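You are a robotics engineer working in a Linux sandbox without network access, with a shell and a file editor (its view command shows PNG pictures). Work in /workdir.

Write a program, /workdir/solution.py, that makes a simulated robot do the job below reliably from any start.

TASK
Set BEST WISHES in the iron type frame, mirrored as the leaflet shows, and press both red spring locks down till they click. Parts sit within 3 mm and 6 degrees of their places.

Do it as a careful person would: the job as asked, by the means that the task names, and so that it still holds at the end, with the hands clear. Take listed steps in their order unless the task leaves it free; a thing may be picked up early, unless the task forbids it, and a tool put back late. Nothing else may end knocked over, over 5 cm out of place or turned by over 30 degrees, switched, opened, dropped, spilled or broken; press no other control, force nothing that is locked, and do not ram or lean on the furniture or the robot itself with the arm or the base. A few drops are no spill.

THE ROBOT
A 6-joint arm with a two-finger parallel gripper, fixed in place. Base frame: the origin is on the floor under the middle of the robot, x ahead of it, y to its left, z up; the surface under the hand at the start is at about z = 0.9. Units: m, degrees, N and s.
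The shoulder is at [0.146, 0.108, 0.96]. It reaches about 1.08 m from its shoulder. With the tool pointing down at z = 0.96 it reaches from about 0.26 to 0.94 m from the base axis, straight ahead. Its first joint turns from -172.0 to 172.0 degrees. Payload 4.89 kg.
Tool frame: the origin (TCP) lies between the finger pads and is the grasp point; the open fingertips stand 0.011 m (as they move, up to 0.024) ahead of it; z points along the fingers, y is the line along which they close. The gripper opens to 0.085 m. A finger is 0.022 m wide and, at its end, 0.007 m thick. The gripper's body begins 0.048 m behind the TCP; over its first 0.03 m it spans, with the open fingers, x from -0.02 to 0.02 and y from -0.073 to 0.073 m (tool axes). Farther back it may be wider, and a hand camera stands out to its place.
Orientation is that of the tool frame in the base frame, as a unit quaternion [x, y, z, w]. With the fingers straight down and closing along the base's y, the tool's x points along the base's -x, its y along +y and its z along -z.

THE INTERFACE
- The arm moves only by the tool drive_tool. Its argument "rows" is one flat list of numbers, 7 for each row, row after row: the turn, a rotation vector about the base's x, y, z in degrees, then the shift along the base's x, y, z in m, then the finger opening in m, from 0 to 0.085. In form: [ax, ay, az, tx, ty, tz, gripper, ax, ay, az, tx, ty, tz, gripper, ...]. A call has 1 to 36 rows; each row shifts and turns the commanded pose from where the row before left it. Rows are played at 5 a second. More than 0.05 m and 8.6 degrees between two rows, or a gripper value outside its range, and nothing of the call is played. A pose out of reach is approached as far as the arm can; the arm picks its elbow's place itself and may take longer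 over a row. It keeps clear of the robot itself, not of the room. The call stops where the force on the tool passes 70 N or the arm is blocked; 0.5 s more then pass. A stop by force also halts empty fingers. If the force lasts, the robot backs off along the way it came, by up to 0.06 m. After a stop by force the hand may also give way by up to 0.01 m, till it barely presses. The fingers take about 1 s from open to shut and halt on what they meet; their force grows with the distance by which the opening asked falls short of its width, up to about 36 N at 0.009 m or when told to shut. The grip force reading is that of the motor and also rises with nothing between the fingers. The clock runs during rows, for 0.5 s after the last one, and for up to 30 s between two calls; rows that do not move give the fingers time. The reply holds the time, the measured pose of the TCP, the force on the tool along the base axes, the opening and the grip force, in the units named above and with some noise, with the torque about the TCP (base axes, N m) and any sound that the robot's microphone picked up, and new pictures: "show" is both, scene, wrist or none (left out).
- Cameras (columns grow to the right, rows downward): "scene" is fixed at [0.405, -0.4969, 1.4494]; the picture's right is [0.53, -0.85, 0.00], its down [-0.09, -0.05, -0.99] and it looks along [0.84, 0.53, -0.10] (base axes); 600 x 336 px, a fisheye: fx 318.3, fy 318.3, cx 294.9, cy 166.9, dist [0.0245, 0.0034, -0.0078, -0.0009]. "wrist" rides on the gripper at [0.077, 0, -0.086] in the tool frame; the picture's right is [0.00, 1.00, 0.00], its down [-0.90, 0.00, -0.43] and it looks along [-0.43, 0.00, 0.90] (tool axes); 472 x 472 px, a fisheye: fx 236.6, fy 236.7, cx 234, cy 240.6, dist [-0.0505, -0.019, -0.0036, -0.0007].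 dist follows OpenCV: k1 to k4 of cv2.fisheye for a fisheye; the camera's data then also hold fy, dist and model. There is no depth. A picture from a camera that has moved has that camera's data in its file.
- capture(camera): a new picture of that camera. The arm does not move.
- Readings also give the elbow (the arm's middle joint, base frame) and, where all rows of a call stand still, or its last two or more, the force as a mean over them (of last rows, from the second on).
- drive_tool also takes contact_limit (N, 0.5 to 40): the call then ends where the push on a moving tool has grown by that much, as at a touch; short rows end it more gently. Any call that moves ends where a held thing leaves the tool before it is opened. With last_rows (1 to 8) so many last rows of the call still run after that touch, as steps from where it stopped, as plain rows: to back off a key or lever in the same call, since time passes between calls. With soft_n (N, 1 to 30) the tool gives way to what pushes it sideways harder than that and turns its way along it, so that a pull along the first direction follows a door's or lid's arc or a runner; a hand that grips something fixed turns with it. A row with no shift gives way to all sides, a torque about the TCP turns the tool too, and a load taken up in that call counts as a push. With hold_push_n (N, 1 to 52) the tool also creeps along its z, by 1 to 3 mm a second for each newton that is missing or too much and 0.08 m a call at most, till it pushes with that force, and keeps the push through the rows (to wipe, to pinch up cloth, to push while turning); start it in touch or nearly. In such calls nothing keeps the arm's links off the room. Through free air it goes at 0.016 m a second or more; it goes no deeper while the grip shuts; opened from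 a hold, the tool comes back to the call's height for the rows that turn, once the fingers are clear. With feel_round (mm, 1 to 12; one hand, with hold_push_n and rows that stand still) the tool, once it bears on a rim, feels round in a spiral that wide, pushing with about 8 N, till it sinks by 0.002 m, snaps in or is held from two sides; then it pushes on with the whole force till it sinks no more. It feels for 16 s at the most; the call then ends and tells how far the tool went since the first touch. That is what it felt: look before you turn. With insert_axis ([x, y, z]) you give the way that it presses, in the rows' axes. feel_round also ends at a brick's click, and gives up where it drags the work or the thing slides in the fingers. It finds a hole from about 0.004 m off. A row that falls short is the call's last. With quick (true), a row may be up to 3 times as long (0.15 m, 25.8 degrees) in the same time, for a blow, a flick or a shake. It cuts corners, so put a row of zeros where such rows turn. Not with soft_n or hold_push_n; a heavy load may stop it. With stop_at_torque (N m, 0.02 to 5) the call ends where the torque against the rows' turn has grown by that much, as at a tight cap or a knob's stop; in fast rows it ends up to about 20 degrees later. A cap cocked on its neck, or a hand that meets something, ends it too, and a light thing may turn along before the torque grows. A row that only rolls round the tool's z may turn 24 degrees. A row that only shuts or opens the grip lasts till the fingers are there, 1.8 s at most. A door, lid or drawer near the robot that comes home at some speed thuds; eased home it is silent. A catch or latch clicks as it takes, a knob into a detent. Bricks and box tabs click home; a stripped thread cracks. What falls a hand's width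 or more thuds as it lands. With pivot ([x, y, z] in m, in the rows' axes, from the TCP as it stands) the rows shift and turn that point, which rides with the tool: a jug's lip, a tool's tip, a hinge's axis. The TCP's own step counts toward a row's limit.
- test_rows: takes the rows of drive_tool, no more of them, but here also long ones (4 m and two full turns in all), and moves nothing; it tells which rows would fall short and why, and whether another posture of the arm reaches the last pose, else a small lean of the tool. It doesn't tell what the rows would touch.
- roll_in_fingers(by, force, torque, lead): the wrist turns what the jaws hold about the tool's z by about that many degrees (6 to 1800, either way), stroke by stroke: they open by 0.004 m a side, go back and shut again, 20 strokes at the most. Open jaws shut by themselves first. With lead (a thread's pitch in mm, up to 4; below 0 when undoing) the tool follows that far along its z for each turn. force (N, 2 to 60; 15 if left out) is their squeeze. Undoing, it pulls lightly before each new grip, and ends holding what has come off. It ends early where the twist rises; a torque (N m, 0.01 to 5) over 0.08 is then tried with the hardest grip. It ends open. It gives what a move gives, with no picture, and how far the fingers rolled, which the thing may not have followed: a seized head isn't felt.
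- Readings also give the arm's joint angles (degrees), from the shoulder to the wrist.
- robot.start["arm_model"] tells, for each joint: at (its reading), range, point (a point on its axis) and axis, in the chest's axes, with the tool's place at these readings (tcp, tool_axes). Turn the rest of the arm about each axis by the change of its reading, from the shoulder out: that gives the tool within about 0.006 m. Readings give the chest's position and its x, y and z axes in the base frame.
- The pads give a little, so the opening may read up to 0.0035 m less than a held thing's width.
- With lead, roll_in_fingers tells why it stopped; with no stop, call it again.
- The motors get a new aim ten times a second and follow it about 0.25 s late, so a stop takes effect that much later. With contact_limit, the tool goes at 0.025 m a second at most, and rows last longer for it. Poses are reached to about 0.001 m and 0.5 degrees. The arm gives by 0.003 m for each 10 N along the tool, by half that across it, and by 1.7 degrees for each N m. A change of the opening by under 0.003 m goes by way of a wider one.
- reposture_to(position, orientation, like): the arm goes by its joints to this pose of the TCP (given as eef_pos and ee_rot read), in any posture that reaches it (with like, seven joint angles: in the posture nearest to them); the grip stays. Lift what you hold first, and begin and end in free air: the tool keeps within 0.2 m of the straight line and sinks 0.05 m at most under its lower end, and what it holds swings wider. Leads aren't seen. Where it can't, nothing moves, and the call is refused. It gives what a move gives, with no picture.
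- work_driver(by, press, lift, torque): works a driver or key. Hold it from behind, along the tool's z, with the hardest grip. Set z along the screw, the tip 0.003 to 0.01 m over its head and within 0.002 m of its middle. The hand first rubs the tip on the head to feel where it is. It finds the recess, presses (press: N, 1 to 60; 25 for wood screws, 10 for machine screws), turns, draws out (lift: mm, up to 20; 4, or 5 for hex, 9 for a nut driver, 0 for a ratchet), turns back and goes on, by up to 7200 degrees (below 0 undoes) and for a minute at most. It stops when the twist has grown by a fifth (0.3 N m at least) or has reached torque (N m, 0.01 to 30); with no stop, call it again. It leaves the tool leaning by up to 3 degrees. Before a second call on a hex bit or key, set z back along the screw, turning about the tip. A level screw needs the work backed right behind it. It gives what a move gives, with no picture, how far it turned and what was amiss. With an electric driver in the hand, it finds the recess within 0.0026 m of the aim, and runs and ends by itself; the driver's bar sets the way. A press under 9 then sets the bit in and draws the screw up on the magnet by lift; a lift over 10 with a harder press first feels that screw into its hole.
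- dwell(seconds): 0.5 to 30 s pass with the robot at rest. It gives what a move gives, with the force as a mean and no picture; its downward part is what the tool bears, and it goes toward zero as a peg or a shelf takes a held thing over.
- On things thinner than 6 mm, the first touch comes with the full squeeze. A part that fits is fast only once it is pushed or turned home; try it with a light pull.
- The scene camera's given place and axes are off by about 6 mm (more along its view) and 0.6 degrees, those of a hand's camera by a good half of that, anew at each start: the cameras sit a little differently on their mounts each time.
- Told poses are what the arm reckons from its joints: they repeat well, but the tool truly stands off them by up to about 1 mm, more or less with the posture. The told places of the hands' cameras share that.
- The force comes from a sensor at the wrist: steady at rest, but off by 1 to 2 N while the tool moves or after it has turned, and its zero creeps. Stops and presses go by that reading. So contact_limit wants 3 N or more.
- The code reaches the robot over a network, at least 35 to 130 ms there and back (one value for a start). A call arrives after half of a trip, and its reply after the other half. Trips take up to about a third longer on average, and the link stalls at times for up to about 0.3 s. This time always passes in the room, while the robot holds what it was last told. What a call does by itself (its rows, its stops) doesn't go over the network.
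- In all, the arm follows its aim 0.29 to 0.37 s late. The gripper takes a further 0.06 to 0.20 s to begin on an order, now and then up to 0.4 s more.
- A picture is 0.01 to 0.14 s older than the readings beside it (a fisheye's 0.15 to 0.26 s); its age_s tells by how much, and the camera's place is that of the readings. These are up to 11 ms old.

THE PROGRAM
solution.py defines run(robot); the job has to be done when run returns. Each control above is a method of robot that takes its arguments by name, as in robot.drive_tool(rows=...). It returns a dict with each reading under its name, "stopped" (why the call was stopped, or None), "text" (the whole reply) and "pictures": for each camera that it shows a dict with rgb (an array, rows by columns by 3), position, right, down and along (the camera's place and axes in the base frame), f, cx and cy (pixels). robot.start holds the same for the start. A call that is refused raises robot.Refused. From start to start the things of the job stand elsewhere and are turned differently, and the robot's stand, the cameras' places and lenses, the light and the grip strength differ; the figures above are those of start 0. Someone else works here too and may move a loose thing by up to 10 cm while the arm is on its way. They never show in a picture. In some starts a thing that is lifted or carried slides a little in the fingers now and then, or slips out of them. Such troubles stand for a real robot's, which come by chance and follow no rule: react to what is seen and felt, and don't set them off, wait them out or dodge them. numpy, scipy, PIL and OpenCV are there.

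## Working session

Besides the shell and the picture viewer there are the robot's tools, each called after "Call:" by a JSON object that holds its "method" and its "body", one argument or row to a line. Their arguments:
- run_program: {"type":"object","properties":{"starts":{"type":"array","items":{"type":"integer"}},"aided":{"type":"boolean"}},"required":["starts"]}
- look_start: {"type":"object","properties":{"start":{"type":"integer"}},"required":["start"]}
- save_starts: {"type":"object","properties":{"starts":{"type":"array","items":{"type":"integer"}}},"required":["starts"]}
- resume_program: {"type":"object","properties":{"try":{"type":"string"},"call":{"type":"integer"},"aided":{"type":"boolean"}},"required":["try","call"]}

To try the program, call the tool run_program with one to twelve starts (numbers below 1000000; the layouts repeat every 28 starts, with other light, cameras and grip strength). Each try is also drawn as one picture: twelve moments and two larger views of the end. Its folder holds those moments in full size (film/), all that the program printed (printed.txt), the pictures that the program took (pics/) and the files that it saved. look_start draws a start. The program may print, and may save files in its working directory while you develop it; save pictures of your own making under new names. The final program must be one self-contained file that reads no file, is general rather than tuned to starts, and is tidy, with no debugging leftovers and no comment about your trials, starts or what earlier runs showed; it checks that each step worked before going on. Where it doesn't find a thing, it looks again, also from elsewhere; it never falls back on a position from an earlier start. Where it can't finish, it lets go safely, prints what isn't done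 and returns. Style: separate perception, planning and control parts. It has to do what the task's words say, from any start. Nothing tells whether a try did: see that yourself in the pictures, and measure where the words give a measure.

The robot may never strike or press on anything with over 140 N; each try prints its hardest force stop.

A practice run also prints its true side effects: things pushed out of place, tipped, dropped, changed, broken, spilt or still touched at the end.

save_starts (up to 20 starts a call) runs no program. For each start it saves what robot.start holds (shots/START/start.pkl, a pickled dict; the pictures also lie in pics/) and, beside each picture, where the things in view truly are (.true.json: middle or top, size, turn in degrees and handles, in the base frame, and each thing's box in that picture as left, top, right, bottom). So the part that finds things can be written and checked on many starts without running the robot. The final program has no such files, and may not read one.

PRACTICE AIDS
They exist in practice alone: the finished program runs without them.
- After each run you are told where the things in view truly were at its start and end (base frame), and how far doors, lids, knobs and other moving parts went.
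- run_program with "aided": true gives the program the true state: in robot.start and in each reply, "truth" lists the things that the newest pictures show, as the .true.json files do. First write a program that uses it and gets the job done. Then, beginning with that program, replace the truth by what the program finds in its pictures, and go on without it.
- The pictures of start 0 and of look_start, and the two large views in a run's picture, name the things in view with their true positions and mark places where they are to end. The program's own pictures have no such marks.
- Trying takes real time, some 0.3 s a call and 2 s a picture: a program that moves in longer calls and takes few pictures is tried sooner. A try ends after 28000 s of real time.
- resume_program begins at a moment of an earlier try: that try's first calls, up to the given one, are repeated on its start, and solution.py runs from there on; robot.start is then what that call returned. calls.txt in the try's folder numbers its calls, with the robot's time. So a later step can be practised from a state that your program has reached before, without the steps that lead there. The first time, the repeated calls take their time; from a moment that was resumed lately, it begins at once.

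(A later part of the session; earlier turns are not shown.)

View /workdir/v/s57.png

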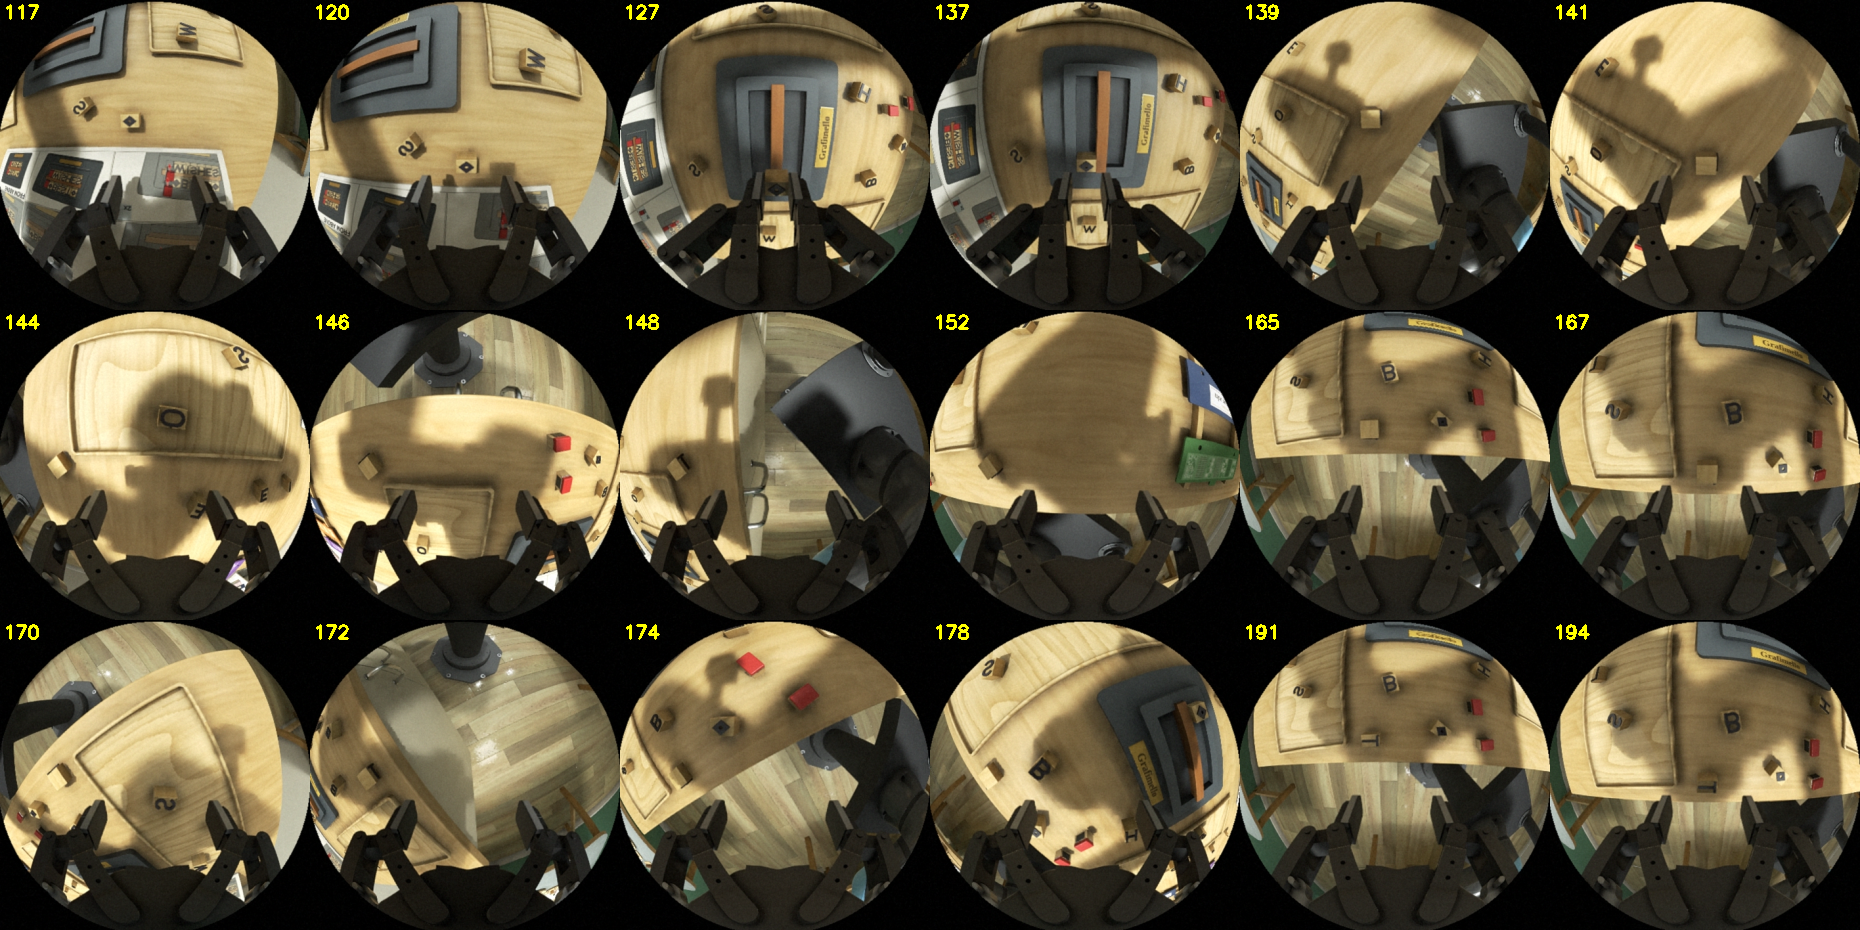

